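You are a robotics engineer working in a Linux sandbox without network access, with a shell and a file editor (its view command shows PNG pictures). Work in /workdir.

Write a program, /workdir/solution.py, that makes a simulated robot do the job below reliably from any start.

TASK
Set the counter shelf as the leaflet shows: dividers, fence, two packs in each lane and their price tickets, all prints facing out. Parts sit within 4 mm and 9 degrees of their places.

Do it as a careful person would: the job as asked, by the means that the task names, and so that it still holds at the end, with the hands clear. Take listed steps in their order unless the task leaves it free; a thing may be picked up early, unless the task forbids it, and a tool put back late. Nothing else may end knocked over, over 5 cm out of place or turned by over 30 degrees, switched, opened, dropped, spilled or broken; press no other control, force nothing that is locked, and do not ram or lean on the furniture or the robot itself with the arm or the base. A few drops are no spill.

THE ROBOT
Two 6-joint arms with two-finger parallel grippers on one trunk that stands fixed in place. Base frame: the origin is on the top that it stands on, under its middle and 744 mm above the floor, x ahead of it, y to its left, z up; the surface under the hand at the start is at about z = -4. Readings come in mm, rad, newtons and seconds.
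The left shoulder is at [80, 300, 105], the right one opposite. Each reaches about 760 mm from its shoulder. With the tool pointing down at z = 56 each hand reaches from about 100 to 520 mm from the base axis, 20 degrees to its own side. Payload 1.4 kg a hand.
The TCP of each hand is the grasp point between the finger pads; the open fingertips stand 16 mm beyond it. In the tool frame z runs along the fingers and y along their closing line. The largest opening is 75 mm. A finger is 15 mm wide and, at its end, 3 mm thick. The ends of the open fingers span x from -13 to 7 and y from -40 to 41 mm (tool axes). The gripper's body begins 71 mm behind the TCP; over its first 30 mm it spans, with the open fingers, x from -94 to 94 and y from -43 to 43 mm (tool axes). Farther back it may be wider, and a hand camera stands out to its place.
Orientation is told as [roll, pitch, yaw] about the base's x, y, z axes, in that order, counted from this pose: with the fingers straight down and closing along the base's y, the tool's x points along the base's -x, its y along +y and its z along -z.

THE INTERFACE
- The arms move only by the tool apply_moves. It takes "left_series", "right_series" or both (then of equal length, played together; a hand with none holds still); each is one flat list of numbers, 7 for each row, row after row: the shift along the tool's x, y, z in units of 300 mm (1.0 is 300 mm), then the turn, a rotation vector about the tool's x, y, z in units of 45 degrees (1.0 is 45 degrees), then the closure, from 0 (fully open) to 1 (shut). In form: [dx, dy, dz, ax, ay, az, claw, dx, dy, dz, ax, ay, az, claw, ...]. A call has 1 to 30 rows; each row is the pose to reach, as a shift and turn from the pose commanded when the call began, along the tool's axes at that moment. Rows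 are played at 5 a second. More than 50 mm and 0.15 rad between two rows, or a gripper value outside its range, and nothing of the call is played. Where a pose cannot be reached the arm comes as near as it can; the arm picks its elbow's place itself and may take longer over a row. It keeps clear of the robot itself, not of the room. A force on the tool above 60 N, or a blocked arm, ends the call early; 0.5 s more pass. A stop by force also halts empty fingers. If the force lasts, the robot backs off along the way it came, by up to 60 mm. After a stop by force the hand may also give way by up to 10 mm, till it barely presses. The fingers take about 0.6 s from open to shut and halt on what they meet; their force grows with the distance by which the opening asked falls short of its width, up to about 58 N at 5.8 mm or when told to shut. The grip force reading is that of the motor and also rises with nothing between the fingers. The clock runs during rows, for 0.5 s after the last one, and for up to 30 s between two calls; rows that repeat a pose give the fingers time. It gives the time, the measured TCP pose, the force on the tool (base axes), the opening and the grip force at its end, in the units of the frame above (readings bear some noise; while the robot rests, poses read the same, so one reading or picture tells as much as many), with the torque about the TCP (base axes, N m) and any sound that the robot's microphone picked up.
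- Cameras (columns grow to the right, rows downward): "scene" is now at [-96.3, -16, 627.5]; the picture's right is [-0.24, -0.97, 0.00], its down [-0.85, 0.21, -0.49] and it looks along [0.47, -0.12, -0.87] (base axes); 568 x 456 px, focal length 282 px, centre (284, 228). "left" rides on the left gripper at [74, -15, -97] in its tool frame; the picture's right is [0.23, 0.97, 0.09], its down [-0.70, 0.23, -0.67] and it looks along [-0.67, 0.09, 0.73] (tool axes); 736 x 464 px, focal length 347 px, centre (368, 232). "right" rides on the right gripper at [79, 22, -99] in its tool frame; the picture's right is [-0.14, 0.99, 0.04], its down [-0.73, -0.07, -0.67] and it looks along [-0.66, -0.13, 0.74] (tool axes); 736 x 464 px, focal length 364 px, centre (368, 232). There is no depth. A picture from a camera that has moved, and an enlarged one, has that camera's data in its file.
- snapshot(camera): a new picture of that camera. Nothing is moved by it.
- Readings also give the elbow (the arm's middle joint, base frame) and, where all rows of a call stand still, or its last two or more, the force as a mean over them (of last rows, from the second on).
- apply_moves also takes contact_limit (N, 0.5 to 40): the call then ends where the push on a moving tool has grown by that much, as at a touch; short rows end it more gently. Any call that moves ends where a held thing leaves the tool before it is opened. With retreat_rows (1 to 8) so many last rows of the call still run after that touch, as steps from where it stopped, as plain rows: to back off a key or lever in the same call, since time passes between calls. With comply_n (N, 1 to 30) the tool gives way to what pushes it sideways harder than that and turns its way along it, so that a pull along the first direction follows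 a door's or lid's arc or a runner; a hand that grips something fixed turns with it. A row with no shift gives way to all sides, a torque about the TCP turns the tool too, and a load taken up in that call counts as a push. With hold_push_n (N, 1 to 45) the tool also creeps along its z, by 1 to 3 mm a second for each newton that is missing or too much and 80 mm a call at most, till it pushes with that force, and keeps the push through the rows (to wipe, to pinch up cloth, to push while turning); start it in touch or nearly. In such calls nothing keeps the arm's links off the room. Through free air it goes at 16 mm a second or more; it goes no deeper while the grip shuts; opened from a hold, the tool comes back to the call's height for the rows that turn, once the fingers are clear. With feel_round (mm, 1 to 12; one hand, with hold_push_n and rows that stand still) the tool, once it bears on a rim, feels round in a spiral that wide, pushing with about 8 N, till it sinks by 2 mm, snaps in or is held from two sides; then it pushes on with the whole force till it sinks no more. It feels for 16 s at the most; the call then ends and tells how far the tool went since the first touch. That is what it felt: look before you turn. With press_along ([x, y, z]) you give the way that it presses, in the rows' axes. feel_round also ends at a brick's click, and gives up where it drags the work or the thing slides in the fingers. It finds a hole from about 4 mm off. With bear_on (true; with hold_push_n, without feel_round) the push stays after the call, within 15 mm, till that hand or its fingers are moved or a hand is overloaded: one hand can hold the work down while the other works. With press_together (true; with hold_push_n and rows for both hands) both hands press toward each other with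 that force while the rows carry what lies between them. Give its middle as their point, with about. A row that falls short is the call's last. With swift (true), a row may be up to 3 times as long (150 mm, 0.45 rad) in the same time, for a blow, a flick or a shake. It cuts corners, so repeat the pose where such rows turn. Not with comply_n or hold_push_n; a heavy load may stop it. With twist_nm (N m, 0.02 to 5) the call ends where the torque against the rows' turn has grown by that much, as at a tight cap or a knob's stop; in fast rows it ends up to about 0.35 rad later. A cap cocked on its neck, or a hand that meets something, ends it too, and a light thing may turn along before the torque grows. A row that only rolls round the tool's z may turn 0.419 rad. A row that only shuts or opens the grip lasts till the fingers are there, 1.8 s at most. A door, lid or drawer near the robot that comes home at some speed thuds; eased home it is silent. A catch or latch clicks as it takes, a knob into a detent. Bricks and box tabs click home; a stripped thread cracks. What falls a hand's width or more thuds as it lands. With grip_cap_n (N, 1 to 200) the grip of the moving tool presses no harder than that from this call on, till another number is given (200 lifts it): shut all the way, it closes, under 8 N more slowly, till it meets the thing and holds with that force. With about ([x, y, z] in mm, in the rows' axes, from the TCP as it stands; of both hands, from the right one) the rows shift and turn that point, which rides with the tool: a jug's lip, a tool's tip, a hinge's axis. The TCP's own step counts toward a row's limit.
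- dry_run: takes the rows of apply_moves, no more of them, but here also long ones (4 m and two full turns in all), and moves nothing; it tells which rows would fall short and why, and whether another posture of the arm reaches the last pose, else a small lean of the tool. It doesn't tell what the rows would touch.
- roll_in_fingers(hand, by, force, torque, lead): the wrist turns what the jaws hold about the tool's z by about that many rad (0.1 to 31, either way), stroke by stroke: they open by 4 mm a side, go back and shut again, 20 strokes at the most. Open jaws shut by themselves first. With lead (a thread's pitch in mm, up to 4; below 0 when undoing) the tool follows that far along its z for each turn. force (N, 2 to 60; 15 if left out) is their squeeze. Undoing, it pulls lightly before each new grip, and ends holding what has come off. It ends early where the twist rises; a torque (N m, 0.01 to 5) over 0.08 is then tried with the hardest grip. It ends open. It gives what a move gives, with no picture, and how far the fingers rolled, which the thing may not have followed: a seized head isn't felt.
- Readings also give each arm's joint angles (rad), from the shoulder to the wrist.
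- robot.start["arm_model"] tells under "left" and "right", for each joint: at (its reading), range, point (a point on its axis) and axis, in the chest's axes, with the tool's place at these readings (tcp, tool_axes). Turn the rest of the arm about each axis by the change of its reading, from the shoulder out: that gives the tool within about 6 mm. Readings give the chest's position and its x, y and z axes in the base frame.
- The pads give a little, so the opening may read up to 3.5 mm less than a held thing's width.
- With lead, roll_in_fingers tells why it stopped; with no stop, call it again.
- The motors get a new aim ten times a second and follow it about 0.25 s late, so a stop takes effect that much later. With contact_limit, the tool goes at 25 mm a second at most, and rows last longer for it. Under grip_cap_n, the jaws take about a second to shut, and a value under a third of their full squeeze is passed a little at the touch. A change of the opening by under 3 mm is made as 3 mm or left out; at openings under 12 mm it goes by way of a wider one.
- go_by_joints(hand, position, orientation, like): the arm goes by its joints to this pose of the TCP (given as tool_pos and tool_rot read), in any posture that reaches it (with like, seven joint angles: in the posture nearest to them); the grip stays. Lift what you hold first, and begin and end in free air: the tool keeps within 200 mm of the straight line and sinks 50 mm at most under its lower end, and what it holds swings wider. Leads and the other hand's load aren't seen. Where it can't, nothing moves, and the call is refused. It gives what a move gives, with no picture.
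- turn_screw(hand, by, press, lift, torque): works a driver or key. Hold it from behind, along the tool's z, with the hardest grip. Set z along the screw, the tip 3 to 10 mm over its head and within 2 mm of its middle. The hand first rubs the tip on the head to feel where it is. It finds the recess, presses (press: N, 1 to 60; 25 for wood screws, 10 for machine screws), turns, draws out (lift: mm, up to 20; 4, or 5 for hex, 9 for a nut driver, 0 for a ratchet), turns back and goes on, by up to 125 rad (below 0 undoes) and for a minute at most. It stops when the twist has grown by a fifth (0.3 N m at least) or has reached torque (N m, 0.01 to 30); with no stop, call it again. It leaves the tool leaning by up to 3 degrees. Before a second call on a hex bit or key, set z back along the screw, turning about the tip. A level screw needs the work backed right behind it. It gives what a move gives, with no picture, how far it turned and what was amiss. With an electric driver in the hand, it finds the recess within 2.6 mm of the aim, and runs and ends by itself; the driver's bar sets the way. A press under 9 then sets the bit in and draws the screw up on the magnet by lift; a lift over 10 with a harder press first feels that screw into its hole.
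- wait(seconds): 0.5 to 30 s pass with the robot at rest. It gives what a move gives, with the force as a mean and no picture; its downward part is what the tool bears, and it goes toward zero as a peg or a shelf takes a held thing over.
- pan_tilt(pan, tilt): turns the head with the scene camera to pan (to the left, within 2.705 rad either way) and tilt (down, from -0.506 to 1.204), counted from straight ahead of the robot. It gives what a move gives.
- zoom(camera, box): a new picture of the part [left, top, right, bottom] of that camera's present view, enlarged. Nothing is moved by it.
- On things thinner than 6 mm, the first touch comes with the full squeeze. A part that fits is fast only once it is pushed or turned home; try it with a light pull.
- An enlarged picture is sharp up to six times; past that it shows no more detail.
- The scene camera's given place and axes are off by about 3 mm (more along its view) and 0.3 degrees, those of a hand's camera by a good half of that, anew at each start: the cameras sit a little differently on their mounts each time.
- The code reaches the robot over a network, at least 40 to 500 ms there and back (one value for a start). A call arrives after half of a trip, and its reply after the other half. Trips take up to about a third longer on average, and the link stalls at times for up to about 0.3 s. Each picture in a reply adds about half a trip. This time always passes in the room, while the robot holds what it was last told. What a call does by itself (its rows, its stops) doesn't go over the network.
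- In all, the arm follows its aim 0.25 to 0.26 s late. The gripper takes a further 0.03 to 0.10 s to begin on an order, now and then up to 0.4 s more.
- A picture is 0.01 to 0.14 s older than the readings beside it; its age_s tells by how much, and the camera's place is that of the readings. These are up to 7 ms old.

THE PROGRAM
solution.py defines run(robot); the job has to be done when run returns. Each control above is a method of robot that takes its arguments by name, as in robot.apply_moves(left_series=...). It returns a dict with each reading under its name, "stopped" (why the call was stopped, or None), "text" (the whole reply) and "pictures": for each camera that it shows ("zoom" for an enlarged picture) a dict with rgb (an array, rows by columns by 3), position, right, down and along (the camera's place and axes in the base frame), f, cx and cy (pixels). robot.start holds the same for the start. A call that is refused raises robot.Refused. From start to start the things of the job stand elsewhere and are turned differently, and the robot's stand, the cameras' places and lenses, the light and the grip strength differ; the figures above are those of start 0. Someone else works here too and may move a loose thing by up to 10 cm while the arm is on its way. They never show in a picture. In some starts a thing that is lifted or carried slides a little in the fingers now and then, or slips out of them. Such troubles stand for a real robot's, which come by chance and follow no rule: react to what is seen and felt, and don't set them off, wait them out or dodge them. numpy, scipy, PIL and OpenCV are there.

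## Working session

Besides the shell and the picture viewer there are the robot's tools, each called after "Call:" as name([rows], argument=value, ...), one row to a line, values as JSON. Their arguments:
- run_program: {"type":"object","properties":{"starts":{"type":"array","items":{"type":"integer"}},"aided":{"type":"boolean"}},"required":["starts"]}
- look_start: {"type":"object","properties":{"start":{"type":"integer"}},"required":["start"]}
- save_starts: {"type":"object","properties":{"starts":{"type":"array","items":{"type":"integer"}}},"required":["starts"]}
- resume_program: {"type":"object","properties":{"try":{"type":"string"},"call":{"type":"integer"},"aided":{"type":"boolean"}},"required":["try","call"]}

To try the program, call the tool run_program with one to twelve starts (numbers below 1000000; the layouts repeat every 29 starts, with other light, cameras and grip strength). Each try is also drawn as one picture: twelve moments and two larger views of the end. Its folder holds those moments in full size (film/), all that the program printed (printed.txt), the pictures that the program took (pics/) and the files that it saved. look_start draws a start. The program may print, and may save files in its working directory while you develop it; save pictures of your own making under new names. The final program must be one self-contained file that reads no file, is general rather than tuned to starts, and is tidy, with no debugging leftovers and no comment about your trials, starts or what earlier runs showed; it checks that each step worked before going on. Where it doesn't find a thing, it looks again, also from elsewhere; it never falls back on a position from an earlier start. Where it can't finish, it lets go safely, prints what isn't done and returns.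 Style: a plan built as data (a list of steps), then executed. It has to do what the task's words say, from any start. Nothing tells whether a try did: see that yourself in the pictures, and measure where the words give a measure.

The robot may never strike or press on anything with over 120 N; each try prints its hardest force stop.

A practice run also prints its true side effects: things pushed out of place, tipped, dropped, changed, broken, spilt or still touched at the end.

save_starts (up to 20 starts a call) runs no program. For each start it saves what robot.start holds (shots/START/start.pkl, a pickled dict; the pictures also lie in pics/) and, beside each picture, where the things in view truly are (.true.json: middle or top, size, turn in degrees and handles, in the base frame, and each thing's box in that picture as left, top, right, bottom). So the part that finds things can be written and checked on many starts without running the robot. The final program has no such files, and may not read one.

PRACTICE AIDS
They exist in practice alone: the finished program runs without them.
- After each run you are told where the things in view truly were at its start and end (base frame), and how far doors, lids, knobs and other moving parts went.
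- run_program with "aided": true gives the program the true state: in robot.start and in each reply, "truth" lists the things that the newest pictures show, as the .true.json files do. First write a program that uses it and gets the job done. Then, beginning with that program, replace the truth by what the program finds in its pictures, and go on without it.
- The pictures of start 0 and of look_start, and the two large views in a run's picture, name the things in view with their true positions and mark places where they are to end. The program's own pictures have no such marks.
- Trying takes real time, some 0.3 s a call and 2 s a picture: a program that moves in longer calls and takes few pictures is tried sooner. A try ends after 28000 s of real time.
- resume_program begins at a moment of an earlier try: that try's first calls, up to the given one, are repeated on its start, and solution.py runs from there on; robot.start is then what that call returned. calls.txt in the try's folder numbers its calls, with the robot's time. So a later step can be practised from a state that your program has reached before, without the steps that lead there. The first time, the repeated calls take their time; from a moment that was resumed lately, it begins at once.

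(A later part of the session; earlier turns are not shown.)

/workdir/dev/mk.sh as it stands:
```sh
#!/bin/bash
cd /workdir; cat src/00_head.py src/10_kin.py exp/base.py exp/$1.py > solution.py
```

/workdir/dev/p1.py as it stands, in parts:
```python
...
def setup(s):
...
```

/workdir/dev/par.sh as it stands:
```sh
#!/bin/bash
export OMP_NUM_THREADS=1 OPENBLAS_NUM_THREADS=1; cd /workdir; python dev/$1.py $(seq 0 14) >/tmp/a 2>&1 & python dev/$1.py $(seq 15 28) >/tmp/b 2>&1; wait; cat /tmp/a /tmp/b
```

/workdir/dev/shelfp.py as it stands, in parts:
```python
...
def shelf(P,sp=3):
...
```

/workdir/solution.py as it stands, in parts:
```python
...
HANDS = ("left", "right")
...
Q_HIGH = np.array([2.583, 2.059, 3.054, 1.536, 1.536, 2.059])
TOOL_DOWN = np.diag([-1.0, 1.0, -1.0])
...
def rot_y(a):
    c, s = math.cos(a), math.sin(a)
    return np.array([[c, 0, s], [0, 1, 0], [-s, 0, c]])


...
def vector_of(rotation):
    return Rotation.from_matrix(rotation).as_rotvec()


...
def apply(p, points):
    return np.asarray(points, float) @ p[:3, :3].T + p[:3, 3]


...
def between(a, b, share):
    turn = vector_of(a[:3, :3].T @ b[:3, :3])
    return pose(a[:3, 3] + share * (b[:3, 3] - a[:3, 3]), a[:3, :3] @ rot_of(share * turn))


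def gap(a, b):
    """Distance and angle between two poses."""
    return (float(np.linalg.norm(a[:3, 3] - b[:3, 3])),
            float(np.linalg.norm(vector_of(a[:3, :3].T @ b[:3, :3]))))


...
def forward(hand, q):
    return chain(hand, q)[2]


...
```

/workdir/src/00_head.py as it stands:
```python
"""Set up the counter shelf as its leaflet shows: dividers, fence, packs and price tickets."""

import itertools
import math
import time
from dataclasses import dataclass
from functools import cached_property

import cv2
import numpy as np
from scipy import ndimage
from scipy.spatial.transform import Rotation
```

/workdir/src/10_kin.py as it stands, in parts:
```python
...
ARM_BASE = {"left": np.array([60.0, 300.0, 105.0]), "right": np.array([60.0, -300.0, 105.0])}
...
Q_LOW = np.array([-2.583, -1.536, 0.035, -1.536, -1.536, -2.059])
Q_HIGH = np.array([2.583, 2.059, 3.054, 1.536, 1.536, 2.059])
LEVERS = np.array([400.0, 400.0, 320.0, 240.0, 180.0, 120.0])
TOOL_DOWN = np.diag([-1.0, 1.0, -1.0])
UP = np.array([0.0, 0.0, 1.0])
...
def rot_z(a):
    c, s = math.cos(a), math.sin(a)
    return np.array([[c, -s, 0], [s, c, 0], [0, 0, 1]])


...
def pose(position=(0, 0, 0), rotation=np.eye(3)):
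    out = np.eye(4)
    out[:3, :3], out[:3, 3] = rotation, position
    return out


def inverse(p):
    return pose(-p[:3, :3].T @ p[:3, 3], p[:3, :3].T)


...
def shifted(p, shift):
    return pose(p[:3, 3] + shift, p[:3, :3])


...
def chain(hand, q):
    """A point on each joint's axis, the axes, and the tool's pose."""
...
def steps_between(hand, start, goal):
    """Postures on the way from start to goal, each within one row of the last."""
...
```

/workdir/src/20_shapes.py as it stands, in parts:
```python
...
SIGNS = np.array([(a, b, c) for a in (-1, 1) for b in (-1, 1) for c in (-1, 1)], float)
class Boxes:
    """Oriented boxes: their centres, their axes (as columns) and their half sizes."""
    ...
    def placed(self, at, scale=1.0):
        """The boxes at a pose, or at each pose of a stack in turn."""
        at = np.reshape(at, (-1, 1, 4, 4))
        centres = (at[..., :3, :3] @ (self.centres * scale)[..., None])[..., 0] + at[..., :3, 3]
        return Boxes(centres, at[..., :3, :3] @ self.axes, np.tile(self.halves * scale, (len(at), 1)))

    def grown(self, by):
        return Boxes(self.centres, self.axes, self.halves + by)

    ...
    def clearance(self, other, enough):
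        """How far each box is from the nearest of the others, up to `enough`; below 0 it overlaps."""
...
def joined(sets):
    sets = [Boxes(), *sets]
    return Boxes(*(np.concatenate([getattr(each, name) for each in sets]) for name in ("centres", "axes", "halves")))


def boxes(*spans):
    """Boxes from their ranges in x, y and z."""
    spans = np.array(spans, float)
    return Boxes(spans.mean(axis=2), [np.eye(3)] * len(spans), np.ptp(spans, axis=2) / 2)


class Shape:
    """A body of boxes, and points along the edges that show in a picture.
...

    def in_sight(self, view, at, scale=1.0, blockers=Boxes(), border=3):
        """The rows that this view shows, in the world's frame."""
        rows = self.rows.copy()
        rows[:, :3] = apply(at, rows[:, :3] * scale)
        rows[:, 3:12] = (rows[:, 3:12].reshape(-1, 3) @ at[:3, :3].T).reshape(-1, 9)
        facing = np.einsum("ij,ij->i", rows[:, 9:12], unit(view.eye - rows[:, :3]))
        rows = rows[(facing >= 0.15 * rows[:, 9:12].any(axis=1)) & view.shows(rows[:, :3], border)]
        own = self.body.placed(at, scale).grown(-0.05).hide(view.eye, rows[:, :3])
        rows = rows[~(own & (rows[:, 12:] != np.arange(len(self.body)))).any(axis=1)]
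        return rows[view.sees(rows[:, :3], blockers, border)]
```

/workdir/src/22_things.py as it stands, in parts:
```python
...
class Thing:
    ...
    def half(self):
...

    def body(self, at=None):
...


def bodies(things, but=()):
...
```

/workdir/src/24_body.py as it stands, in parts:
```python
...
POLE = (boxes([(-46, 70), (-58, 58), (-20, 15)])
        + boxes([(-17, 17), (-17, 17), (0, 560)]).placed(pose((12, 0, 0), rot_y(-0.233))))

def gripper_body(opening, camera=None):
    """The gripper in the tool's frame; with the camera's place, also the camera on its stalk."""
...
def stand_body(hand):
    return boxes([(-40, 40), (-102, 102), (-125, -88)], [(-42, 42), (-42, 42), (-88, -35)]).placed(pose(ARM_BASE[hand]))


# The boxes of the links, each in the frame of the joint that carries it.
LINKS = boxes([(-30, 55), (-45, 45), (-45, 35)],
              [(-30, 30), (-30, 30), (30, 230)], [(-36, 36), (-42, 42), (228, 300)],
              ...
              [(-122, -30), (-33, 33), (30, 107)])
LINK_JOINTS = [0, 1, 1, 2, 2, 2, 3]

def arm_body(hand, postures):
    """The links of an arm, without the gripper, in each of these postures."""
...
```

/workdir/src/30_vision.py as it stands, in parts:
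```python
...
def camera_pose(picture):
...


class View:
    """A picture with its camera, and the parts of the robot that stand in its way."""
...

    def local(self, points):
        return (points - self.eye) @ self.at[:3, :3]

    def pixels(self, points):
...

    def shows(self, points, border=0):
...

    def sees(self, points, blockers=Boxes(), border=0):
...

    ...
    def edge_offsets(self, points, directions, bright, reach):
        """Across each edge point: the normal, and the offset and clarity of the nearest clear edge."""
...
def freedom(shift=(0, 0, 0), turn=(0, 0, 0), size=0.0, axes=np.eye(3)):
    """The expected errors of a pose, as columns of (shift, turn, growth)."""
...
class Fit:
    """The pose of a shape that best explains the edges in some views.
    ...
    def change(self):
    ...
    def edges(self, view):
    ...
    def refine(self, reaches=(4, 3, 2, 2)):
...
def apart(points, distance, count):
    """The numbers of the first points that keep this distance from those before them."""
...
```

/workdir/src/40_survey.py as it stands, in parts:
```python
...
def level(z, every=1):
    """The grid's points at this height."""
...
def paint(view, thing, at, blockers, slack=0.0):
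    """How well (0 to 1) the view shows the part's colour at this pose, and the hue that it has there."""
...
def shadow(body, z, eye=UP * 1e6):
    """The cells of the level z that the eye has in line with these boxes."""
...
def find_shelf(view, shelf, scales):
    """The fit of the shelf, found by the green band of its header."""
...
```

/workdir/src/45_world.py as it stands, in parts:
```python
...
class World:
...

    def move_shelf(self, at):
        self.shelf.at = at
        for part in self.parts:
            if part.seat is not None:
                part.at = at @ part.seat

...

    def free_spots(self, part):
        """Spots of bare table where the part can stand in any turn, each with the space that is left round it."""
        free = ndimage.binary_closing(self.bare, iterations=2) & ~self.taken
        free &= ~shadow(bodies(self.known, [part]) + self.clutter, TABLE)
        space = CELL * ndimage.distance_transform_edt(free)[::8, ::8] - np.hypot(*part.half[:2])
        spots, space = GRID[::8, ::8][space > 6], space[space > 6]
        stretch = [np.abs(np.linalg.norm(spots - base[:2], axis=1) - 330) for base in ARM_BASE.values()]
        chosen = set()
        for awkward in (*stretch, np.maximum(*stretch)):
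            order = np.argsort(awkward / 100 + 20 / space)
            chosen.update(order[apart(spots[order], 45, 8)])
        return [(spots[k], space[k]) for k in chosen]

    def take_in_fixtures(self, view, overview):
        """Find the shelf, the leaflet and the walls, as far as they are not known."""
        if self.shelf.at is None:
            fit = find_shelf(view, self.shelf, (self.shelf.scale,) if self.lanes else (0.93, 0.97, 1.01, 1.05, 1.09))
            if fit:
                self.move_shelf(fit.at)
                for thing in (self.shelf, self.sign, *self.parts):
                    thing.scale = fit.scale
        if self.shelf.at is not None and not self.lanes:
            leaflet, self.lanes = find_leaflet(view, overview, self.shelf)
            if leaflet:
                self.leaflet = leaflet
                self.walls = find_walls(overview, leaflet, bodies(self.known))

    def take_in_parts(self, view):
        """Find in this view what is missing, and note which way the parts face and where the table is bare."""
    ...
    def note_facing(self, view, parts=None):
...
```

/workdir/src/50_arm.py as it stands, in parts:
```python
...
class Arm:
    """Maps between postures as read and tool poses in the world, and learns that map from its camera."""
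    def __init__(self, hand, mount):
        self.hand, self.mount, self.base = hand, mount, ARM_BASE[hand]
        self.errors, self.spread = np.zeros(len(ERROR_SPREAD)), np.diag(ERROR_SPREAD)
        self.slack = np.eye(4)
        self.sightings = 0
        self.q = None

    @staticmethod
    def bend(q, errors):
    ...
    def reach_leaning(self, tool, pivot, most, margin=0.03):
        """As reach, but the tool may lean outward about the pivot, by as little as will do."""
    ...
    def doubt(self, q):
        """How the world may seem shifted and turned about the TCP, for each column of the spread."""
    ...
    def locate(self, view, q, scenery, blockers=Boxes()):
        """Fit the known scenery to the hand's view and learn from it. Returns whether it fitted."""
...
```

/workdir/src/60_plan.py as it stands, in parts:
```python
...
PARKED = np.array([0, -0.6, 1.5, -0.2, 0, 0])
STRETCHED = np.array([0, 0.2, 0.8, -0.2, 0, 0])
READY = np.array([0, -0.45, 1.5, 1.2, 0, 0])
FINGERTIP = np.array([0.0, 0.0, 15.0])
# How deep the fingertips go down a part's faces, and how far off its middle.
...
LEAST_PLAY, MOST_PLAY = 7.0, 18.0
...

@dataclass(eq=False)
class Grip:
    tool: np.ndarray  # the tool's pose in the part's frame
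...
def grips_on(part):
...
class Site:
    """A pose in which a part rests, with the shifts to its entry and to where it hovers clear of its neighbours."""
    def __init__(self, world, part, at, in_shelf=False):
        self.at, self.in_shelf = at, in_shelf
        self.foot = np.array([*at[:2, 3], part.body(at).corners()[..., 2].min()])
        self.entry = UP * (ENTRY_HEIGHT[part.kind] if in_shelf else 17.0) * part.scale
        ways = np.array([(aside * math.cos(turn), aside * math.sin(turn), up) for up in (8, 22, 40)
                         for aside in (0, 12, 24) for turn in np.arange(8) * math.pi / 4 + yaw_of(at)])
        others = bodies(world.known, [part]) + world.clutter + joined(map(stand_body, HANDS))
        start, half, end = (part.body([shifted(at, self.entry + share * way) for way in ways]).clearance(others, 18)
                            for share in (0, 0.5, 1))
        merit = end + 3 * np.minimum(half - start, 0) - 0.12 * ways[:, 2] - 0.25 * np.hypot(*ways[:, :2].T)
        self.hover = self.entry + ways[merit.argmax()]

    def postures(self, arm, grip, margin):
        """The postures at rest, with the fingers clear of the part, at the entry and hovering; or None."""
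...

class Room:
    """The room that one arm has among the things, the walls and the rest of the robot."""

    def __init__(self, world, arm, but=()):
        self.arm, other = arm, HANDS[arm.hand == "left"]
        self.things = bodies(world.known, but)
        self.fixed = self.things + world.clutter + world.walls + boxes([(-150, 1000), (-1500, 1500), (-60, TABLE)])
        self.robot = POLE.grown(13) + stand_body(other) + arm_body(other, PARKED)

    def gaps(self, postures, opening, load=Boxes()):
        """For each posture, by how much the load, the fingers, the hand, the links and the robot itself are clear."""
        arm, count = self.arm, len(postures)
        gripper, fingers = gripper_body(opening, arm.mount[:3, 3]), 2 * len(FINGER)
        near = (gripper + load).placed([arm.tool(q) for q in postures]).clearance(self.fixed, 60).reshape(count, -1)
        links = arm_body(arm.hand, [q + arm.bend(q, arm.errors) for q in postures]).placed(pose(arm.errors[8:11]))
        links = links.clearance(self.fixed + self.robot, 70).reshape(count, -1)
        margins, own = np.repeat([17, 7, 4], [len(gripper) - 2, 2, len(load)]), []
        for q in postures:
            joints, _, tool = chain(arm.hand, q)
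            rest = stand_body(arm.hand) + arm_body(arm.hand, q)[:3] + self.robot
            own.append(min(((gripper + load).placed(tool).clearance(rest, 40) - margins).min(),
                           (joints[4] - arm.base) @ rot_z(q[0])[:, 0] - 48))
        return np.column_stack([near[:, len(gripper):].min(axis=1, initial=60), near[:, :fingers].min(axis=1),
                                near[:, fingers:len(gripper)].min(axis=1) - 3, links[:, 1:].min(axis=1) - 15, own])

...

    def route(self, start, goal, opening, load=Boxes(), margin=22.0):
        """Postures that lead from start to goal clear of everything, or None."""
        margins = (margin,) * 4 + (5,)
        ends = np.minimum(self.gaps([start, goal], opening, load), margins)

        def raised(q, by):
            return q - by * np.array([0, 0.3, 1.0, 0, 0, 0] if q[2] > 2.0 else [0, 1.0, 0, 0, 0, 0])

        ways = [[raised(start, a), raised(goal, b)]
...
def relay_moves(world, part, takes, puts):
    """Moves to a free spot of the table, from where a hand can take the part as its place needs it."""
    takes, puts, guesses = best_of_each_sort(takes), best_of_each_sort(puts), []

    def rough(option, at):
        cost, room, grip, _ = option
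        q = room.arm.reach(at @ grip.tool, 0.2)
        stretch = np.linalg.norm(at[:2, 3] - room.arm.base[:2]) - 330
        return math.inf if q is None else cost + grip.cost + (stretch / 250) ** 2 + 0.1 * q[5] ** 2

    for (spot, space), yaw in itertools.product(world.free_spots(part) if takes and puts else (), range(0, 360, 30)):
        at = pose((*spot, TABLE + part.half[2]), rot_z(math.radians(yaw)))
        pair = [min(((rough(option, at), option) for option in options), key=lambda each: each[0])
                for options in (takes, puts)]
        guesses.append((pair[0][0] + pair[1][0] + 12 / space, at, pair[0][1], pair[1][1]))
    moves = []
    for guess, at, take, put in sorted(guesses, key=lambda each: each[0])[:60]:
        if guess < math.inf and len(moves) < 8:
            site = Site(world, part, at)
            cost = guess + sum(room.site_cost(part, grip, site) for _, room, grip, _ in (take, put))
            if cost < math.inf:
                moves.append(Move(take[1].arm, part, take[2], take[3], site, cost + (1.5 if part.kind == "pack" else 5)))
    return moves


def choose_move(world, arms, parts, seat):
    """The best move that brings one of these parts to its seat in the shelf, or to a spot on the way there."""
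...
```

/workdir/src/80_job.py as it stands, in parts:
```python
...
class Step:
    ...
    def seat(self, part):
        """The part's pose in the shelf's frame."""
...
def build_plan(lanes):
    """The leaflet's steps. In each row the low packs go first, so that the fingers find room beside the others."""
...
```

```bash
cd /workdir && cat > dev/p2.py <<'E'
from p1 import *
def why(r,p,G,site):
    best=[]
    for g in G:
        Q=site.postures(r.arm,g,.05)
        if Q is None: continue
        gp=r.gaps(Q,g.width+LEAST_PLAY,p.body(inverse(g.tool))); gp[:3,0]=60; best.append((gp.min(),gp.min(0).round().astype(int),gp.argmin(0)))
    b=max(best,key=lambda e:e[0],default=None)
    return '-' if b is None else f'ok{sum(e[0]>0 for e in best)}' if b[0]>3 else f'{b[1]}{b[2]}'
for s in map(int,sys.argv[1:]):
    W,arms=setup(s)
    for st in build_plan(W.lanes):
        P=[p for p in W.parts if (p.kind,p.colour)==(st.kind,st.colour) and p.seat is None]
        for n in range(3):
            m=choose_move(W,arms,P,st.seat(P[0]))
            if m is None or n==2:
                p=P[0]; G=grips_on(p); R=[Room(W,a,[p]) for a in arms]
                print(s,p,n,p.at[:2,3].round(),'take',[why(r,p,G,Site(W,p,p.at)) for r in R],'put',[why(r,p,G,Site(W,p,W.shelf.at@st.seat(p),True)) for r in R],len(W.free_spots(p)))
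                break
            p=m.part; p.at=m.target.at
            for a in arms: a.q=PARKED
            m.arm.q=m.target.postures(m.arm,m.grip,.05)[1]
            if m.target.in_shelf: break
        p.seat=st.seat(p); W.move_shelf(W.shelf.at)
E
export OMP_NUM_THREADS=1 OPENBLAS_NUM_THREADS=1; python dev/p2.py 0 1 2 3 4 5 11 >/tmp/a & python dev/p2.py 13 14 18 21 22 25; wait; cat /tmp/a
```

```text
13 red pack 0 [ 98. -11.] take ['[24 47 56 35 -8][3 0 0 0 0]', '[24 23 20 26 -8][3 0 0 0 3]'] put ['ok6', 'ok57'] 23
14 orange pack 0 [ 98. -56.] take ['[ 25  60  57  55 -19][3 0 0 0 0]', '[ 25  25  31   6 -19][3 0 0 0 0]'] put ['-', 'ok32'] 20
14 blue ticket 0 [ 128. -719.] take ['-', 'ok30'] put ['-', 'ok30'] 20
14 orange ticket 0 [ 119. -629.] take ['-', 'ok28'] put ['-', 'ok40'] 20
18 red pack 0 [113.  66.] take ['[25 57 57 54 -2][3 0 0 0 0]', '[25 60 57 30 -2][3 0 0 0 2]'] put ['ok27', '[17 -5 14 43 23][3 0 0 2 0]'] 22
21 orange ticket 2 [ 384. -368.] take ['-', 'ok30'] put ['ok6', 'ok60'] 24
22 red ticket 2 [400. 400.] take ['ok34', '-'] put ['ok62', 'ok4'] 24
25 yellow pack 0 [116. -56.] take ['[25 53 57 24 -2][3 0 0 0 0]', '[25 60 52 55 -2][3 0 0 0 2]'] put ['ok42', 'ok29'] 24
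0 yellow pack 0 [ -18. -232.] take ['[ 38  60  54  -8 -25][3 0 0 0 1]', '[38 60 57 20 -4][3 0 0 3 0]'] put ['ok13', 'ok47'] 24
0 yellow ticket 0 [ 154. -315.] take ['[ 25   6 -11  22 -20][3 0 0 0 0]', '[25 -8 -7 -5 -8][3 0 0 0 1]'] put ['ok15', 'ok25'] 24
1 fence 0 [194. -67.] take ['ok8', 'ok6'] put ['[17  3 44 52 23][3 0 0 0 0]', 'ok22'] 0
2 fence 0 [ 244. -138.] take ['ok17', 'ok39'] put ['[17  0 38 47 23][3 0 0 3 0]', '[17  2 29 55 23][3 0 0 0 0]'] 0
3 blue ticket 0 [ 218. -514.] take ['-', 'ok23'] put ['[22  4 -5 55 23][3 0 0 0 0]', 'ok32'] 21
3 orange ticket 0 [ 185. -500.] take ['-', 'ok36'] put ['-', 'ok52'] 21
4 fence 0 [206.  80.] take ['ok2', '[12  7 -1 21 23][3 3 0 0 0]'] put ['ok11', 'ok7'] 0
5 red pack 0 [109.  -1.] take ['[25 50 55 55 -8][3 0 0 0 0]', '[25 52 57 32 -8][3 0 0 0 0]'] put ['ok27', '-'] 20
11 yellow ticket 2 [ 384. -512.] take ['-', 'ok26'] put ['ok6', 'ok32'] 24
11 blue ticket 2 [ 384. -512.] take ['-', 'ok26'] put ['[23  4 -9 45 23][3 0 0 0 0]', 'ok33'] 24
```

```bash
cd /workdir && python - <<'E'
s=open('src/60_plan.py').read()
a=s.index('    def route('); b=s.index('@dataclass(eq=False)\nclass Move')
s=s[:a]+'''    def exits(self, q):
        """The posture itself, and postures in which the tool has risen from there."""
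        tool = self.arm.tool(q)
        shifts = [tool[:3, :3] @ aside * (1, 1, 0) + UP * up for up in (45, 110)
                  for aside in ((0, 0, 0), (40, 0, 0), (-40, 0, 0), (0, 40, 0), (0, -40, 0))]
        risen = [self.arm.reach_leaning(shifted(tool, shift), tool[:3, 3] + shift, 0.6) for shift in shifts]
        swung = [q - by * np.array(joints) for by in (0.25, 0.5) for joints in ((0, 1, 0, 0, 0, 0), (0, 0, 1.4, 0, 0, 0))]
        return [q, *(each for each in risen + swung if each is not None and np.all(each > Q_LOW + 0.05))]

    def route(self, start, goal, opening, load=Boxes(), margin=24.0):
        """Postures that lead from start to goal clear of everything, or None. Near its ends the way may be narrow."""
        margins = (margin,) * 4 + (6,)
        ends = self.gaps([start, goal], opening, load)

        @cache
        def clear(a, b, share):
            path = np.linspace(a, b, 2 + int(way_length([a, b]) / 25))
            for some in (path[first::4] for first in (2, 0, 1, 3) if first < len(path)):
                wanted = np.minimum(*(gaps + 0.06 * (np.abs(some - end) @ LEVERS)[:, None]
                                      for gaps, end in zip(ends, (start, goal)))).clip(max=margins)
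                if np.any(self.gaps(some, opening, load) < wanted - (1 - share) * np.maximum(wanted, 6)):
                    return False
            return True

        ways = []
        for a, b in itertools.product(self.exits(start), self.exits(goal)):
            ways += [[start, a, *(np.r_[end[0], via[1:5], end[5]] for via in vias for end in (a, b)), b, goal]
                     for vias in ((), (READY,), (PARKED,))]
        for share, way in itertools.product((0.85, 0.45), sorted(ways, key=way_length)):
            legs = [(tuple(a), tuple(b)) for a, b in zip(way, way[1:])]
            if all(clear(*leg, share) for leg in (legs[0], legs[-1], *legs[1:-1])):
                return way
        return None


'''+s[b:]
s=s.replace('''        margins, own = np.repeat([17, 7, 4], [len(gripper) - 2, 2, len(load)]), []
        for q in postures:
            joints, _, tool = chain(arm.hand, q)
            rest = stand_body(arm.hand) + arm_body(arm.hand, q)[:3] + self.robot
            own.append(min(((gripper + load).placed(tool).clearance(rest, 40) - margins).min(),
                           (joints[4] - arm.base) @ rot_z(q[0])[:, 0] - 48))
''','''        own = []
        for q, row in zip(postures, near):
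            joints, _, tool = chain(arm.hand, q)
            rest = stand_body(arm.hand) + arm_body(arm.hand, q)[:4] + self.robot
            body, camera, held = np.split((gripper + load).placed(tool).clearance(rest, 40), [len(gripper) - 2, len(gripper)])
            row[len(gripper):] = np.minimum(row[len(gripper):], held + 5)
            own.append(min(body.min() - 16, camera.min() - 4, (joints[4] - arm.base) @ rot_z(q[0])[:, 0] - 45))
''').replace("links[:, 1:].min","links[:, 2:].min")
s=s.replace('''    for (spot, space), yaw in itertools.product(world.free_spots(part) if takes and puts else (), range(0, 360, 30)):
        at = pose((*spot, TABLE + part.half[2]), rot_z(math.radians(yaw)))
''','''    for at, space in world.free_poses(part) if takes and puts else ():
''')
s=s.replace("FINGERTIP = ","# About how far the hand moves for one radian of each joint.\nLEVERS = np.array([400.0, 400.0, 320.0, 240.0, 180.0, 120.0])\nFINGERTIP = ",1)
s=s.replace('''class Room:''','''def way_length(postures):
    return float(np.linalg.norm(np.diff(postures, axis=0) * LEVERS, axis=1).sum())


class Room:''')
open('src/60_plan.py','w').write(s)
s=open('src/10_kin.py').read()
s=s.replace("LEVERS = np.array([400.0, 400.0, 320.0, 240.0, 180.0, 120.0])\n","")
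open('src/10_kin.py','w').write(s)
s=open('src/00_head.py').read()
s=s.replace("import cached_property","import cache, cached_property")
open('src/00_head.py','w').write(s)
s=open('src/24_body.py').read()
s=s.replace(", [(-42, 42), (-42, 42), (-88, -35)]).placed",").placed").replace("LINKS = boxes([(-30, 55)","LINKS = boxes([(-42, 42), (-42, 42), (-88, -35)], [(-30, 55)").replace("LINK_JOINTS = [0,","LINK_JOINTS = [0, 0,")
open('src/24_body.py','w').write(s)
s=open('src/45_world.py').read()
a=s.index('    def free_spots'); b=s.index('    def take_in_fixtures')
s=s[:a]+'''    def free_poses(self, part):
        """Poses in which the part can stand on bare table, each with the space that is left round it."""
        free = ndimage.binary_closing(self.bare, iterations=2) & ~self.taken
        space = CELL * ndimage.distance_transform_edt(free & ~shadow(bodies(self.known, [part]) + self.clutter, TABLE))
        spots, out = GRID[::8, ::8][space[::8, ::8] > 10], []
        outline = np.array([(x, y, 0) for x in np.linspace(-1, 1, 9) for y in (-1, 1)]) * part.half
        for turn in map(rot_z, np.arange(12) * math.pi / 6):
            cells = (spots[:, None] + (outline @ turn.T)[:, :2] - GRID[0, 0]) / CELL
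            left = ndimage.map_coordinates(space, cells.transpose(2, 0, 1), order=0).min(axis=1)
            good, left, chosen = spots[left > 10], left[left > 10], set()
            stretch = [np.abs(np.linalg.norm(good - base[:2], axis=1) - 300) for base in ARM_BASE.values()]
            for awkward in (*stretch, np.maximum(*stretch)):
                order = np.argsort(awkward / 100 + 25 / left)
                chosen.update(order[apart(good[order], 60, 8)])
            out += [(pose((*good[k], TABLE + part.half[2]), turn), left[k]) for k in chosen]
        return out

'''+s[b:]
open('src/45_world.py','w').write(s)
s=open('dev/p2.py').read().replace('free_spots','free_poses')
s=s.replace("W,arms=setup(s)","W,arms=setup(s); t0=time.time(); N=0").replace("p=m.part;","p=m.part; N+=1;")+"    print(f'[{s}:{N-16} {time.time()-t0:.0f}s]',end=' ')\n"
open('dev/p2.py','w').write(s)
E
dev/par.sh p2
```

```text
0 yellow pack 0 [ -18. -232.] take ['[ 22  60  54  -8 -24][3 0 0 0 1]', '[22 60 57 20 -1][3 0 0 3 0]'] put ['ok13', 'ok47'] 276
0 yellow ticket 0 [ 154. -315.] take ['[ 25   6 -11  22 -19][3 0 0 0 0]', '[25 -8 -7 -5 -7][3 0 0 0 1]'] put ['ok15', 'ok25'] 276
[0:2 30s] [1:3 29s] [2:3 27s] [3:4 26s] 4 fence 0 [206.  80.] take ['ok2', '[12  7 -1 21 24][3 3 0 0 0]'] put ['ok11', 'ok7'] 146
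[4:4 28s] [5:7 27s] [6:4 30s] [7:3 31s] [8:5 27s] [9:2 23s] [10:2 27s] [11:5 29s] [12:4 28s] [13:3 24s] 14 orange pack 0 [ 98. -56.] take ['[-2 60 57 55 15][3 0 0 0 0]', '[-2 31 37 12 16][3 0 0 0 0]'] put ['-', 'ok32'] 246
[14:3 26s] [15:4 21s] [16:3 26s] [17:4 24s] [18:6 28s] [19:2 24s] [20:2 26s] [21:4 28s] [22:8 36s] [23:4 29s] [24:2 20s] [25:6 34s] [26:4 25s] [27:2 23s] [28:3 26s] 
```

```bash
cd /workdir && cat > src/70_rig.py <<'E'


# ---------------------------------------------------------------------------
# Driving the robot
# ---------------------------------------------------------------------------

# How far friction lets each joint trail its aim. Shaking the aim by this much brings the joint onto it.
FRICTION = np.array([4, 16, -13, 11, 12, 10]) / 1000


class Setback(Exception):
    """Something went otherwise than planned; the job takes stock and tries again."""


class Rig:
    """The robot's controls, in terms of postures and views."""

    def __init__(self, robot):
        self.robot, self.pictures = robot, robot.start["pictures"]
        self.arms = [Arm(hand, inverse(forward(hand, self.posture_in(robot.start, hand)))
                         @ camera_pose(self.pictures[hand])) for hand in HANDS]
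        self.read(robot.start)
        self.aim = {arm: arm.q for arm in self.arms}
        self.trim = {arm: np.zeros(6) for arm in self.arms}
        self.closure = dict.fromkeys(self.arms, 0.0)

    @staticmethod
    def posture_in(reply, hand):
        j, side = reply[f"{hand}_joint angles"], 1 if hand == "left" else -1
        return np.array([-side * j[0], j[1], j[3], j[4], side * (j[5] - math.pi / 2), side * j[6]])

    def read(self, reply):
        for arm in self.arms:
            arm.q, arm.opening = self.posture_in(reply, arm.hand), reply[f"{arm.hand}_gripper_width"]
        return reply

    def wake(self):
        """Raise each arm a little by its joints, so that its aim is known exactly."""
        for arm in self.arms:
            aim = arm.q - (0, 0.12, 0, 0, 0, 0)
            tool = forward(arm.hand, aim)
            angles = Rotation.from_matrix(tool[:3, :3] @ TOOL_DOWN).as_euler("xyz")
            with suppress(self.robot.Refused):
                self.read(self.robot.go_by_joints(hand=arm.hand, position=tool[:3, 3].tolist(),
                                                  orientation=angles.tolist()))
                self.aim[arm] = aim

    def play(self, arm, postures, **options):
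        for first in range(0, len(postures), 30):
            some, rows = postures[first:first + 30], []
            for q in some:
                step = inverse(forward(arm.hand, self.aim[arm])) @ forward(arm.hand, q)
                rows += [*step[:3, 3] / 300, *vector_of(step[:3, :3]) * 4 / math.pi, self.closure[arm]]
            try:
                reply = self.read(self.robot.apply_moves(**{f"{arm.hand}_series": list(map(float, rows))}, **options))
            except self.robot.Refused as refusal:
                raise Setback(f"a move was refused: {refusal}") from refusal
            self.aim[arm] = arm.q if reply["stopped"] else some[-1]
            if reply["stopped"]:
                raise Setback(f"the {arm.hand} arm stopped: {reply['stopped']}")

    def travel(self, arm, corners):
        corners = [self.aim[arm], *corners[1:]]
        self.play(arm, [q for a, b in zip(corners, corners[1:]) for q in steps_between(arm.hand, a, b)])

    def glide(self, arm, postures):
        """Go slowly through these postures, shaking off the joints' friction, and come to rest on the last."""
        strengths = np.r_[np.ones(len(postures)), np.linspace(1.2, 0.3, 8), 0]
        path = np.array([*postures, *[postures[-1]] * 9]) + self.trim[arm]
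        path += np.outer(strengths * (-1.0) ** np.arange(len(path)), FRICTION)
        self.play(arm, path.clip(Q_LOW, Q_HIGH))

    def settle(self, arm, postures):
        """Glide through free air, and learn from how far off the arm came to rest."""
        self.glide(arm, postures)
        self.trim[arm] = (self.trim[arm] + 0.5 * (postures[-1] - arm.q)).clip(-0.015, 0.015)

    def open_to(self, arm, opening, force=200):
        self.closure[arm] = 1 - min(opening / FULL_OPENING, 1.0)
        self.play(arm, [self.aim[arm]] * 3, grip_cap_n=force)

    def body(self):
        """The robot as it stands now."""
        return POLE + joined(stand_body(arm.hand) + arm_body(arm.hand, arm.q + arm.bend(arm.q, arm.errors)).grown(5)
                             + gripper_body(arm.opening, arm.mount[:3, 3]).placed(arm.tool(arm.q)).grown(2)
                             for arm in self.arms)

    def hand_view(self, arm):
        picture = self.robot.snapshot(camera=arm.hand)["pictures"][arm.hand]
        fingers = gripper_body(arm.opening)[:2 * len(FINGER)].placed(arm.tool(arm.q)).grown(1.5)
        return View(picture, arm.camera(arm.q), fingers + POLE + joined(
            stand_body(each.hand) + arm_body(each.hand, each.q)[:3] for each in self.arms))

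    def zoom(self, corner, share):
        size = np.array(self.pictures["scene"]["rgb"].shape[1::-1])
        box = np.r_[corner * size, (corner + share) * size]
        return self.robot.zoom(camera="scene", box=box.tolist())["pictures"]["zoom"]

    def close_view(self, body):
        """The scene camera's view, enlarged round these boxes."""
        whole = View(self.pictures["scene"])
        places = whole.pixels(body.corners().reshape(-1, 3)) / whole.size
        share = np.clip(np.ptp(places, axis=0).max(), 1 / 6, 1)
        corner = ((places.min(axis=0) + places.max(axis=0) - share) / 2).clip(0, 1 - share)
        return View(self.zoom(corner, share), blockers=self.body())

    def scene_views(self):
        """The scene camera's whole view: pieced together from enlarged pictures, and plain."""
        tiles = [[self.zoom(np.array([column, row]) / 4, 0.25) for column in range(4)] for row in range(4)]
        pieced = {**tiles[0][0], "rgb": np.vstack([np.hstack([tile["rgb"] for tile in row]) for row in tiles])}
        plain = self.robot.snapshot(camera="scene")["pictures"]["scene"]
        return View(pieced, blockers=self.body()), View(plain, blockers=self.body())
E
python - <<'E'
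s=open('src/00_head.py').read()
s=s.replace("from dataclasses","from contextlib import suppress\nfrom dataclasses")
open('src/00_head.py','w').write(s)
s=open('src/30_vision.py').read()
s=s.replace('''    def local(self, points):''','''    def move_to(self, at):
        self.at, self.blockers = at, self.blockers.placed(at @ inverse(self.at))

    def local(self, points):''')
open('src/30_vision.py','w').write(s)
s=open('src/50_arm.py').read()
s=s.replace("        self.q = None\n","        self.q = self.opening = None\n")
open('src/50_arm.py','w').write(s)
s=open('src/60_plan.py').read()
s=s.replace("world.clutter + joined(map(stand_body, HANDS))","world.clutter + POLE.grown(8) + joined(map(stand_body, HANDS))")
open('src/60_plan.py','w').write(s)
s=open('src/45_world.py').read()
s=s.replace('''    def move_shelf''','''    def scenery(self):
        """All known things as one shape."""
        rows, count = [], 0
        for thing in self.known:
            rows.append(thing.shape.placed_rows(thing.at, thing.scale))
            rows[-1][:, 12] += count * (rows[-1][:, 12] >= 0)
            count += len(thing.shape.body)
        return Shape(bodies(self.known), np.vstack(rows))

    def balance(self, view):
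        """Set the view's white by the table."""
        points = level(TABLE, 10)[10:32, 25:80].reshape(-1, 3)
        view.balance(points[view.sees(points, bodies(self.parts))])
        return view

    def move_shelf''')
open('src/45_world.py','w').write(s)
s=open('src/20_shapes.py').read()
s=s.replace('''    def in_sight(self, view, at, scale=1.0, blockers=Boxes(), border=3):
        """The rows that this view shows, in the world's frame."""
        rows = self.rows.copy()
        rows[:, :3] = apply(at, rows[:, :3] * scale)
        rows[:, 3:12] = (rows[:, 3:12].reshape(-1, 3) @ at[:3, :3].T).reshape(-1, 9)
''','''    def placed_rows(self, at, scale):
        rows = self.rows.copy()
        rows[:, :3] = apply(at, rows[:, :3] * scale)
        rows[:, 3:12] = (rows[:, 3:12].reshape(-1, 3) @ at[:3, :3].T).reshape(-1, 9)
        return rows

    def in_sight(self, view, at, scale=1.0, blockers=Boxes(), border=3):
        """The rows that this view shows, in the world's frame."""
        rows = self.placed_rows(at, scale)
''')
open('src/20_shapes.py','w').write(s)
E
cat > src/75_work.py <<'E'


# ---------------------------------------------------------------------------
# Looking round, taking and placing
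# ---------------------------------------------------------------------------

GRIP_FORCE = {"pack": 14, "divider": 35, "fence": 45, "ticket": 30}


class Worker:
    def __init__(self, robot):
        self.rig, self.world = Rig(robot), World()
        self.random = np.random.default_rng(0)
        self.unseen = np.ones(GRID[::10, ::10].shape[:2])
        self.move = self.held = None  # the move in hand, and its part's pose in the tool's frame

    # Going about

    def go(self, arm, goal, margin=24.0):
        """Take one arm to a posture; the other one is parked first."""
        for other in self.rig.arms:
            if other is not arm and goal is not PARKED and way_length([other.q, PARKED]) > 40:
                self.go(other, PARKED)
        load = Boxes() if self.held is None else self.move.part.body(self.held)
        route = Room(self.world, arm).route(arm.q, goal, arm.opening, load, margin)
        if route is None:
            raise Setback(f"the {arm.hand} arm finds no free way")
        self.rig.travel(arm, route)

    def line(self, arm, goal, pivot, step):
        """Postures on the straight way of the tool to a pose. Out of reach, it leans about the pivot (tool frame)."""
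        start, postures = arm.tool(arm.q), []
        distance, angle = gap(start, goal)
        for share in np.linspace(0, 1, 2 + int(max(distance, 150 * angle) / step))[1:]:
            tool = between(start @ pose(pivot), goal @ pose(pivot), share)
            postures.append(arm.reach_leaning(tool @ pose(-pivot), tool[:3, 3], 0.4, 0.015))
        if any(q is None for q in postures):
            raise Setback(f"the {arm.hand} arm can't reach")
        return postures

    # Looking

    def survey(self):
        """Find whatever is missing: with the scene camera, and then with the hands' cameras."""
        world = self.world
        for arm in self.rig.arms:
            self.go(arm, PARKED)
        for aside in (PARKED, STRETCHED):
            if aside is PARKED or world.missing or not world.lanes:
                for arm in self.rig.arms:
                    self.rig.travel(arm, [arm.q, aside])
                view, overview = self.rig.scene_views()
                world.take_in_fixtures(world.balance(view), overview)
                if world.lanes and world.shelf.at is not None:
                    self.take_in(view, 0.1)
        for arm in self.rig.arms:
            self.rig.travel(arm, [arm.q, PARKED])
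        if world.shelf.at is None or not world.lanes:
            raise Setback("the shelf or its leaflet is not to be seen")
        for _ in range(6):
            if world.missing:
                self.search()

    def take_in(self, view, left):
        self.world.take_in_parts(view)
        points = level(TABLE + 40, 10)
        self.unseen[view.sees(points.reshape(-1, 3), bodies(self.world.known)).reshape(self.unseen.shape)] *= left

    def search(self):
        """Look with a hand's camera where a missing part is likeliest to be."""
        world, points = self.world, level(TABLE + 40, 10)
        weights = self.unseen * np.exp(-(np.linalg.norm(points - world.shelf.at[:3, 3], axis=-1) / 330) ** 2)
        if any(part.kind != "pack" for part in world.missing):
            weights *= 1 + 30 * world.racks[::10, ::10]
        weights[shadow(bodies((world.shelf, world.leaflet)) + world.walls, TABLE)[::10, ::10] | (points[..., 0] < -60)] = 0
        points, weights = points[weights > 0.02 * weights.max()], weights[weights > 0.02 * weights.max()]
        blockers = bodies(world.known)

        def merit(view, *_):
            return weights @ (view.sees(points, blockers, 30) & (np.linalg.norm(points - view.eye, axis=1) < 420))

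        self.take_in(self.look_from_best(self.rig.arms, merit), 0.05)

    def lookouts(self, arm, merit):
        """Postures with the hand well above everything, the best first, each with its merit."""
        out = []
        for q in self.random.uniform((-2, -0.6, 0.9, 0.7, -0.5, -1.9), (2, 0.7, 1.9, 1.45, 0.5, 1.9), (1200, 6)):
            tool = arm.tool(q)
            if 180 < tool[2, 3] < 280 and tool[2, 2] < -0.6:
                out.append((merit(View(self.rig.pictures[arm.hand], arm.camera(q), POLE), arm, q), q))
        room, margin = Room(self.world, arm), 35 if arm.sightings else 59
        return ((value, q) for value, q in sorted(out, key=lambda each: -each[0])
                if np.all(room.gaps([q], arm.opening) >= (0, margin, margin - 3, 40, 10)))

    def look_from_best(self, arms, merit):
        _, q, arm = max(((*next(self.lookouts(arm, merit), (-1, PARKED)), arm) for arm in arms), key=lambda each: each[0])
        self.calibrate(arm)
        self.go(arm, q)
        return self.look(arm)

    def calibrate(self, arm):
        """Let an arm learn where it truly is, by looking at the known things from varied postures."""
        rows = self.world.scenery().rows[::12, :3]

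        def merit(view, *_):
            return np.sum(view.shows(rows, 50) / np.linalg.norm(rows - view.eye, axis=1).clip(330) ** 2)

        for _ in range(10):
            if arm.sightings >= 5:
                return
            good = [q for _, q in itertools.islice(self.lookouts(arm, merit), 1 + 10 * arm.sightings)] or [READY]
            self.go(arm, max(good, key=lambda q: np.linalg.norm(arm.doubt(q)[:3])), 30 if arm.sightings else 50)
            self.look(arm)
        raise Setback(f"the {arm.hand} arm can't tell where it is")

    def look(self, arm):
        """The hand's view, set right by the known things in it."""
        view = self.rig.hand_view(arm)
        load = Boxes() if self.held is None else self.move.part.body(arm.tool(arm.q) @ self.held).grown(3)
        arm.locate(view, arm.q, self.world.scenery(), load)
        return self.world.balance(view)

    def look_at_shelf(self, arm):
        """The hand's view, set right by the shelf alone."""
        view, shelf = self.look(arm), self.world.shelf
        load = Boxes() if self.held is None else self.move.part.body(arm.tool(arm.q) @ self.held)
        fit = Fit([view], shelf.shape, shelf.at, shelf.scale, freedom((1.5,) * 3, (0.004,) * 3),
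                  arm.tool(arm.q)[:3, 3], (load + bodies(self.world.parts)).grown(1.5)).refine((3, 2, 2))
        if fit.support < 0.4:
            raise Setback("the hand's camera doesn't find the shelf")
        view.move_to(shelf.at @ inverse(fit.at) @ view.at)
        arm.slack = shelf.at @ inverse(fit.at) @ arm.slack
        return view

    def watch_shelf(self):
        """Follow the shelf with the scene camera; returns the view, and how far the shelf has moved."""
        world, shelf, before = self.world, self.world.shelf, self.world.shelf.at
        view = self.rig.close_view(shelf.body().grown(10))
        fit = Fit([view], shelf.shape, shelf.at, shelf.scale, freedom((2, 2, 0), (0, 0, 0.01)),
                  blockers=bodies(world.parts).grown(1.5)).search(500, 2)
        if fit.seen > 100 and fit.support < 0.55:
            view = world.balance(self.rig.close_view(shelf.body().grown(90)))
            fit = find_shelf(view, shelf, (shelf.scale,)) or fit
        if fit.seen > 100 and fit.support >= 0.55:
            world.move_shelf(fit.at)
        distance, angle = gap(before, shelf.at)
        return view, distance + 140 * angle

    def refit(self, part, views, spread):
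        """Correct a resting part's pose by these views. Returns whether they show it there."""
        blockers = bodies(self.world.known, [part])
        fit = Fit(views, part.shape, part.at, part.scale, freedom((spread, spread, 0.8), (0.004, 0.004, spread / 2 / part.half[0])),
                  blockers=blockers).search(800, 3)
        if fit.support < 0.45 or paint(views[0], part, fit.at, blockers, 6)[0] < 0.5:
            return False
        part.at = fit.at
        return True

    def check_facing(self, part):
        """Make sure which side of a plate is its front, by a look at its face."""
        blockers = bodies(self.world.known, [part])

        def merit(view, *_):
            eye, top = apply(inverse(part.at), view.eye), apply(part.at, SIGNS[1::2] * part.half * (1, 1, 0.3))
            return view.sees(top, blockers, 40).all() * abs(eye[1]) / (eye @ eye)

        for _ in range(3):
            if part.kind == "ticket" and part.front < 0.7:
                view = self.look_from_best(self.rig.arms, merit)
                self.world.note_facing(view, [each for each in self.world.loose_plates
                                              if each.kind == part.kind and self.refit(each, [view], 2.5)])

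    # Handling

    def take(self, move):
        arm, part, grip, world = move.arm, move.part, move.grip, self.world
        postures, room = move.source.postures(arm, grip, 0.0), Room(world, arm, [part])
        space = room.gaps(postures[:2], grip.width + LEAST_PLAY)[:, 1].min() + LEAST_PLAY / 2
        self.go(arm, postures[1])
        self.rig.open_to(arm, grip.width + np.clip(space, LEAST_PLAY, MOST_PLAY))
        for attempt in range(4):
            view, planned = self.look(arm), part.at
            if not self.refit(part, [view], 1.5 if attempt else 3.5):
                part.at = None
                raise Setback(f"the {part} is not where it was")
            world.note_facing(view, [part])
            if gap(planned, part.at)[1] > 1:
                raise Setback(f"the {part} faces the other way")
            off = inverse(arm.tool(arm.q)) @ part.at @ grip.tool
            if attempt == 3 or np.all(np.abs(off[:3, 3]) < (2.5, 1.2, 2)):
                break
            self.rig.settle(arm, (self.line(arm, shifted(part.at @ grip.tool, UP * (grip.depth + 6)), FINGERTIP, 5) if not attempt else
                                  self.line(arm, part.at @ grip.tool, FINGERTIP, 3)))
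            if not attempt:
                self.rig.glide(arm, self.line(arm, part.at @ grip.tool, FINGERTIP, 3))
        held = inverse(arm.tool(arm.q)) @ part.at
        self.rig.open_to(arm, 0, GRIP_FORCE[part.kind])
        if not -4.5 < arm.opening - grip.width < 3:
            raise Setback(f"the fingers missed the {part}")
        planned = inverse(grip.tool)
        swing = vector_of(held[:3, :3] @ planned[:3, :3].T)[1]
        self.move, self.held = move, pose(held[:3, 3] * (1, 0, 1), rot_y(swing) @ planned[:3, :3])
        tool, part.at, part.seat = arm.tool(arm.q), None, None
        self.rig.glide(arm, self.line(arm, shifted(tool, move.source.entry), self.foot, 3))
        self.rig.play(arm, self.line(arm, shifted(tool, move.source.hover), self.foot, 8))

    @property
    def foot(self):
        """The middle of the held part's underside, in the tool's frame."""
        return apply(self.held, -UP * self.move.part.half[2])

    def check_hold(self, views, spread):
        """Measure how the part lies in the fingers."""
        arm, part = self.move.arm, self.move.part
        tool = arm.tool(arm.q)
        loose = freedom((spread, 0.7, spread), (0.004, spread / 50, 0.004), axes=tool[:3, :3])
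        fit = Fit(views, part.shape, tool @ self.held, part.scale, loose, tool[:3, 3], bodies(self.world.known))
        fit.refine((4, 3, 3, 2))
        if fit.support < 0.45:
            raise Setback(f"the {part} is not seen in the fingers")
        self.held = inverse(tool) @ fit.at

    def leave(self, seat):
        """Set the held part down: on its seat in the shelf, or without one at the move's target."""
        move, world = self.move, self.world
        arm, part, site = move.arm, move.part, move.target

        def goal(shift):
            return shifted((site.at if seat is None else world.shelf.at @ seat) @ inverse(self.held), shift)

        def measure(spread):
            views = [self.look(arm)] if seat is None else [self.watch_shelf()[0], self.look_at_shelf(arm)]
            self.check_hold(views[-1:], spread)

        def miss(shift):
            ends = apply(self.held, SIGNS[::2] * part.half)
            return np.abs(apply(goal(shift), ends) - apply(arm.tool(arm.q), ends)).max(axis=0)

        self.go(arm, site.postures(arm, move.grip, 0.0)[3])
        measure(1.5)
        for _ in range(4):
            self.rig.settle(arm, self.line(arm, goal(site.entry), self.foot, 4))
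            measure(0.5)
            if miss(site.entry)[:2].max() < 0.8:
                break
        self.rig.glide(arm, self.line(arm, goal(0 * UP), self.foot, 2.5))
        measure(0.5)
        miss(0 * UP)
        tool = arm.tool(arm.q)
        part.at, self.held = tool @ self.held, None
        self.rig.open_to(arm, move.grip.width + LEAST_PLAY)
        self.rig.glide(arm, self.line(arm, shifted(tool, UP * (move.grip.depth + 20)), FINGERTIP, 3))
        self.refit(part, [self.look(arm) if seat is None else self.look_at_shelf(arm)], 1.0)
        if seat is not None:
            part.seat = inverse(world.shelf.at) @ part.at
E
cat >> src/80_job.py <<'E'


def carry_out(worker, step):
    world = worker.world
    for _ in range(6):
        try:
            parts = [part for part in world.parts if (part.kind, part.colour) == (step.kind, step.colour) and part.seat is None]
            if any(part.at is None for part in parts):
                worker.survey()
            parts = [part for part in parts if part.at is not None]
            worker.check_facing(parts[0])
            worker.watch_shelf()
            move = choose_move(world, worker.rig.arms, parts, step.seat(parts[0]))
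            if move is None:
                return False
            if move.arm.sightings < 5:
                worker.calibrate(move.arm)
                continue
            seat = inverse(world.shelf.at) @ move.target.at if move.target.in_shelf else None
            worker.take(move)
            worker.leave(seat)
            if seat is not None:
                return True
        except Setback as setback:
            print(setback)
            if worker.held is not None:
                raise


def run(robot):
    worker = Worker(robot)
    worker.rig.wake()
    for arm in worker.rig.arms:
        q = worker.rig.aim[arm]
        worker.rig.travel(arm, [q, np.array([q[0], q[1] - 0.4, 1.25, 1.3, 0, q[5]]), PARKED])
    worker.survey()
    for step in build_plan(worker.world.lanes):
        carry_out(worker, step)
E
cat > exp/dbg.py <<'E'


# ---- debug layer (not in the final file)
import pickle, traceback
np.set_printoptions(precision=1, suppress=True, linewidth=220)
class D: w=None; t=0; n=0; truth=[]; fit=None; calls=0; last=None; limit=99; steps=0
def _wrap(cls,name,after):
    f=getattr(cls,name)
    def g(self,*a,**k):
        try: r=f(self,*a,**k)
        except Setback: after(self,'FAIL',*a,**k); raise
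        after(self,r,*a,**k); return r
    setattr(cls,name,g)
def _p6(T): return np.r_[T[:3,3],np.degrees(vector_of(T[:3,:3]))]
def _say(*a): print(f'{D.t:6.0f}',*a)
def _shot(fit,tag):
    D.n+=1
    for k,v in enumerate(fit.views):
        im=v.rgb.copy(); P,W,B=fit.edges(v)
        if len(P):
            _,o,c=v.edge_offsets(P,W,B,2); g=c*np.exp(-(o/1.2)**2)>.4
            for u,ok in zip(v.pixels(P),g): cv2.circle(im,tuple(map(int,u*16)),12,(0,255,0) if ok else (255,0,255),-1,cv2.LINE_AA,4)
        cv2.imwrite(f'f{D.n:03d}{tag}{k}.jpg',im[:,:,::-1],[1,80])
    return f'#{D.n} s{fit.support:.2f}/{fit.seen}'
def _set(s,r,*a,**k): D.fit=s
_wrap(Fit,'refine',_set)
def _read(s,r,*a): D.t=r['time']; D.last=r
_wrap(Rig,'read',_read)
def _init(s,r,*a): D.w=s
_wrap(Worker,'__init__',_init)
_wrap(Arm,'locate',lambda s,r,*a:_say('  locate',s.hand[0],r,_shot(D.fit,'loc') if not r or s.sightings<6 else f's{D.fit.support:.2f}/{D.fit.seen}',D.fit.change[:6]*[1,1,1,57,57,57]))
_wrap(Worker,'look_at_shelf',lambda s,r,*a:_say('  shelf',_shot(D.fit,'sh'),D.fit.change[:6]*[1,1,1,57,57,57]))
_wrap(Worker,'watch_shelf',lambda s,r,*a:(r[1]>.7 or D.fit.support<.65) and _say('  watch',_shot(D.fit,'w'),round(r[1],1)))
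_wrap(Worker,'refit',lambda s,r,p,*a,**k:_say('  refit',p,r,_shot(D.fit,'re'),D.fit.change[:6]*[1,1,1,57,57,57],f'front {p.front:.1f}'))
def _hold(s,r,*a,**k):
    m=s.move; T=m.arm.tool(m.arm.q)@s.held
    _say('  hold',_shot(D.fit,'ho'),_p6(s.held@m.grip.tool),'foot-target',_p6(inverse(m.target.at@pose(-UP*m.part.half[2]))@T@pose(-UP*m.part.half[2])),'F',D.last[m.arm.hand+'_force'])
_wrap(Worker,'check_hold',_hold)
_wrap(Rig,'glide',lambda s,r,arm,P:_say('  glide',len(P),'off',(arm.tool(arm.q)-arm.tool(P[-1]))[:3,3],'trim',s.trim[arm]*1000))
_wrap(Rig,'open_to',lambda s,r,arm,o,*a:_say('  open',round(o,1),arm.opening,D.last[arm.hand+'_grasp_force']))
_wrap(Worker,'survey',lambda s,r,*a:_say('survey missing',[str(p) for p in s.world.missing]))
_wrap(Worker,'search',lambda s,r,*a:_say('search missing',[str(p) for p in s.world.missing]))
_choose=choose_move
def choose_move(world,arms,parts,*a,**k):
    m=_choose(world,arms,parts,*a,**k); D.n+=1
    pickle.dump(_plain((world,arms,parts,a)),open(f'state{D.n:03d}.pkl','wb')) if m is None else 0
    _say('MOVE',parts[0],m and (m.arm.hand,'shelf' if m.target.in_shelf else 'relay',round(m.cost,1),m.source.at[:2,3].round().tolist(),m.target.at[:2,3].round().tolist(),'z',m.grip.tool[:3,2].round(2).tolist(),'y',m.grip.tool[:3,1].round().tolist()))
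    return m
def _plain(o):
    if isinstance(o,(World,Arm,Thing,Boxes,Shape)): return {'__c':type(o).__name__,'__id':id(o),**{k:_plain(v) for k,v in vars(o).items()}}
    if isinstance(o,(list,tuple)): return [_plain(v) for v in o]
    return o
_carry=carry_out
class _Stop(BaseException): pass
def carry_out(worker,step):
    if D.steps>=D.limit: raise _Stop
    D.steps+=1; r=_carry(worker,step); _say('STEP',step.kind,step.colour,r); return r
_run=run
def run(robot):
    try: _run(robot)
    except _Stop: pass
    except Exception: traceback.print_exc(file=__import__('sys').stdout)
    for a in D.w.rig.arms: print(a.hand,a.errors*np.repeat([1000,1,1000,1,1000],[8,3,3,3,3]))
    print('cpu',time.process_time())
E
cat > dev/mkd.sh <<'E'
#!/bin/bash
cd /workdir; cat src/*.py exp/dbg.py > solution.py; echo "D.limit=${1:-99}" >> solution.py; python -c "import solution"
E
chmod +x dev/mkd.sh; dev/mkd.sh 1
```

```text
(no output)
```

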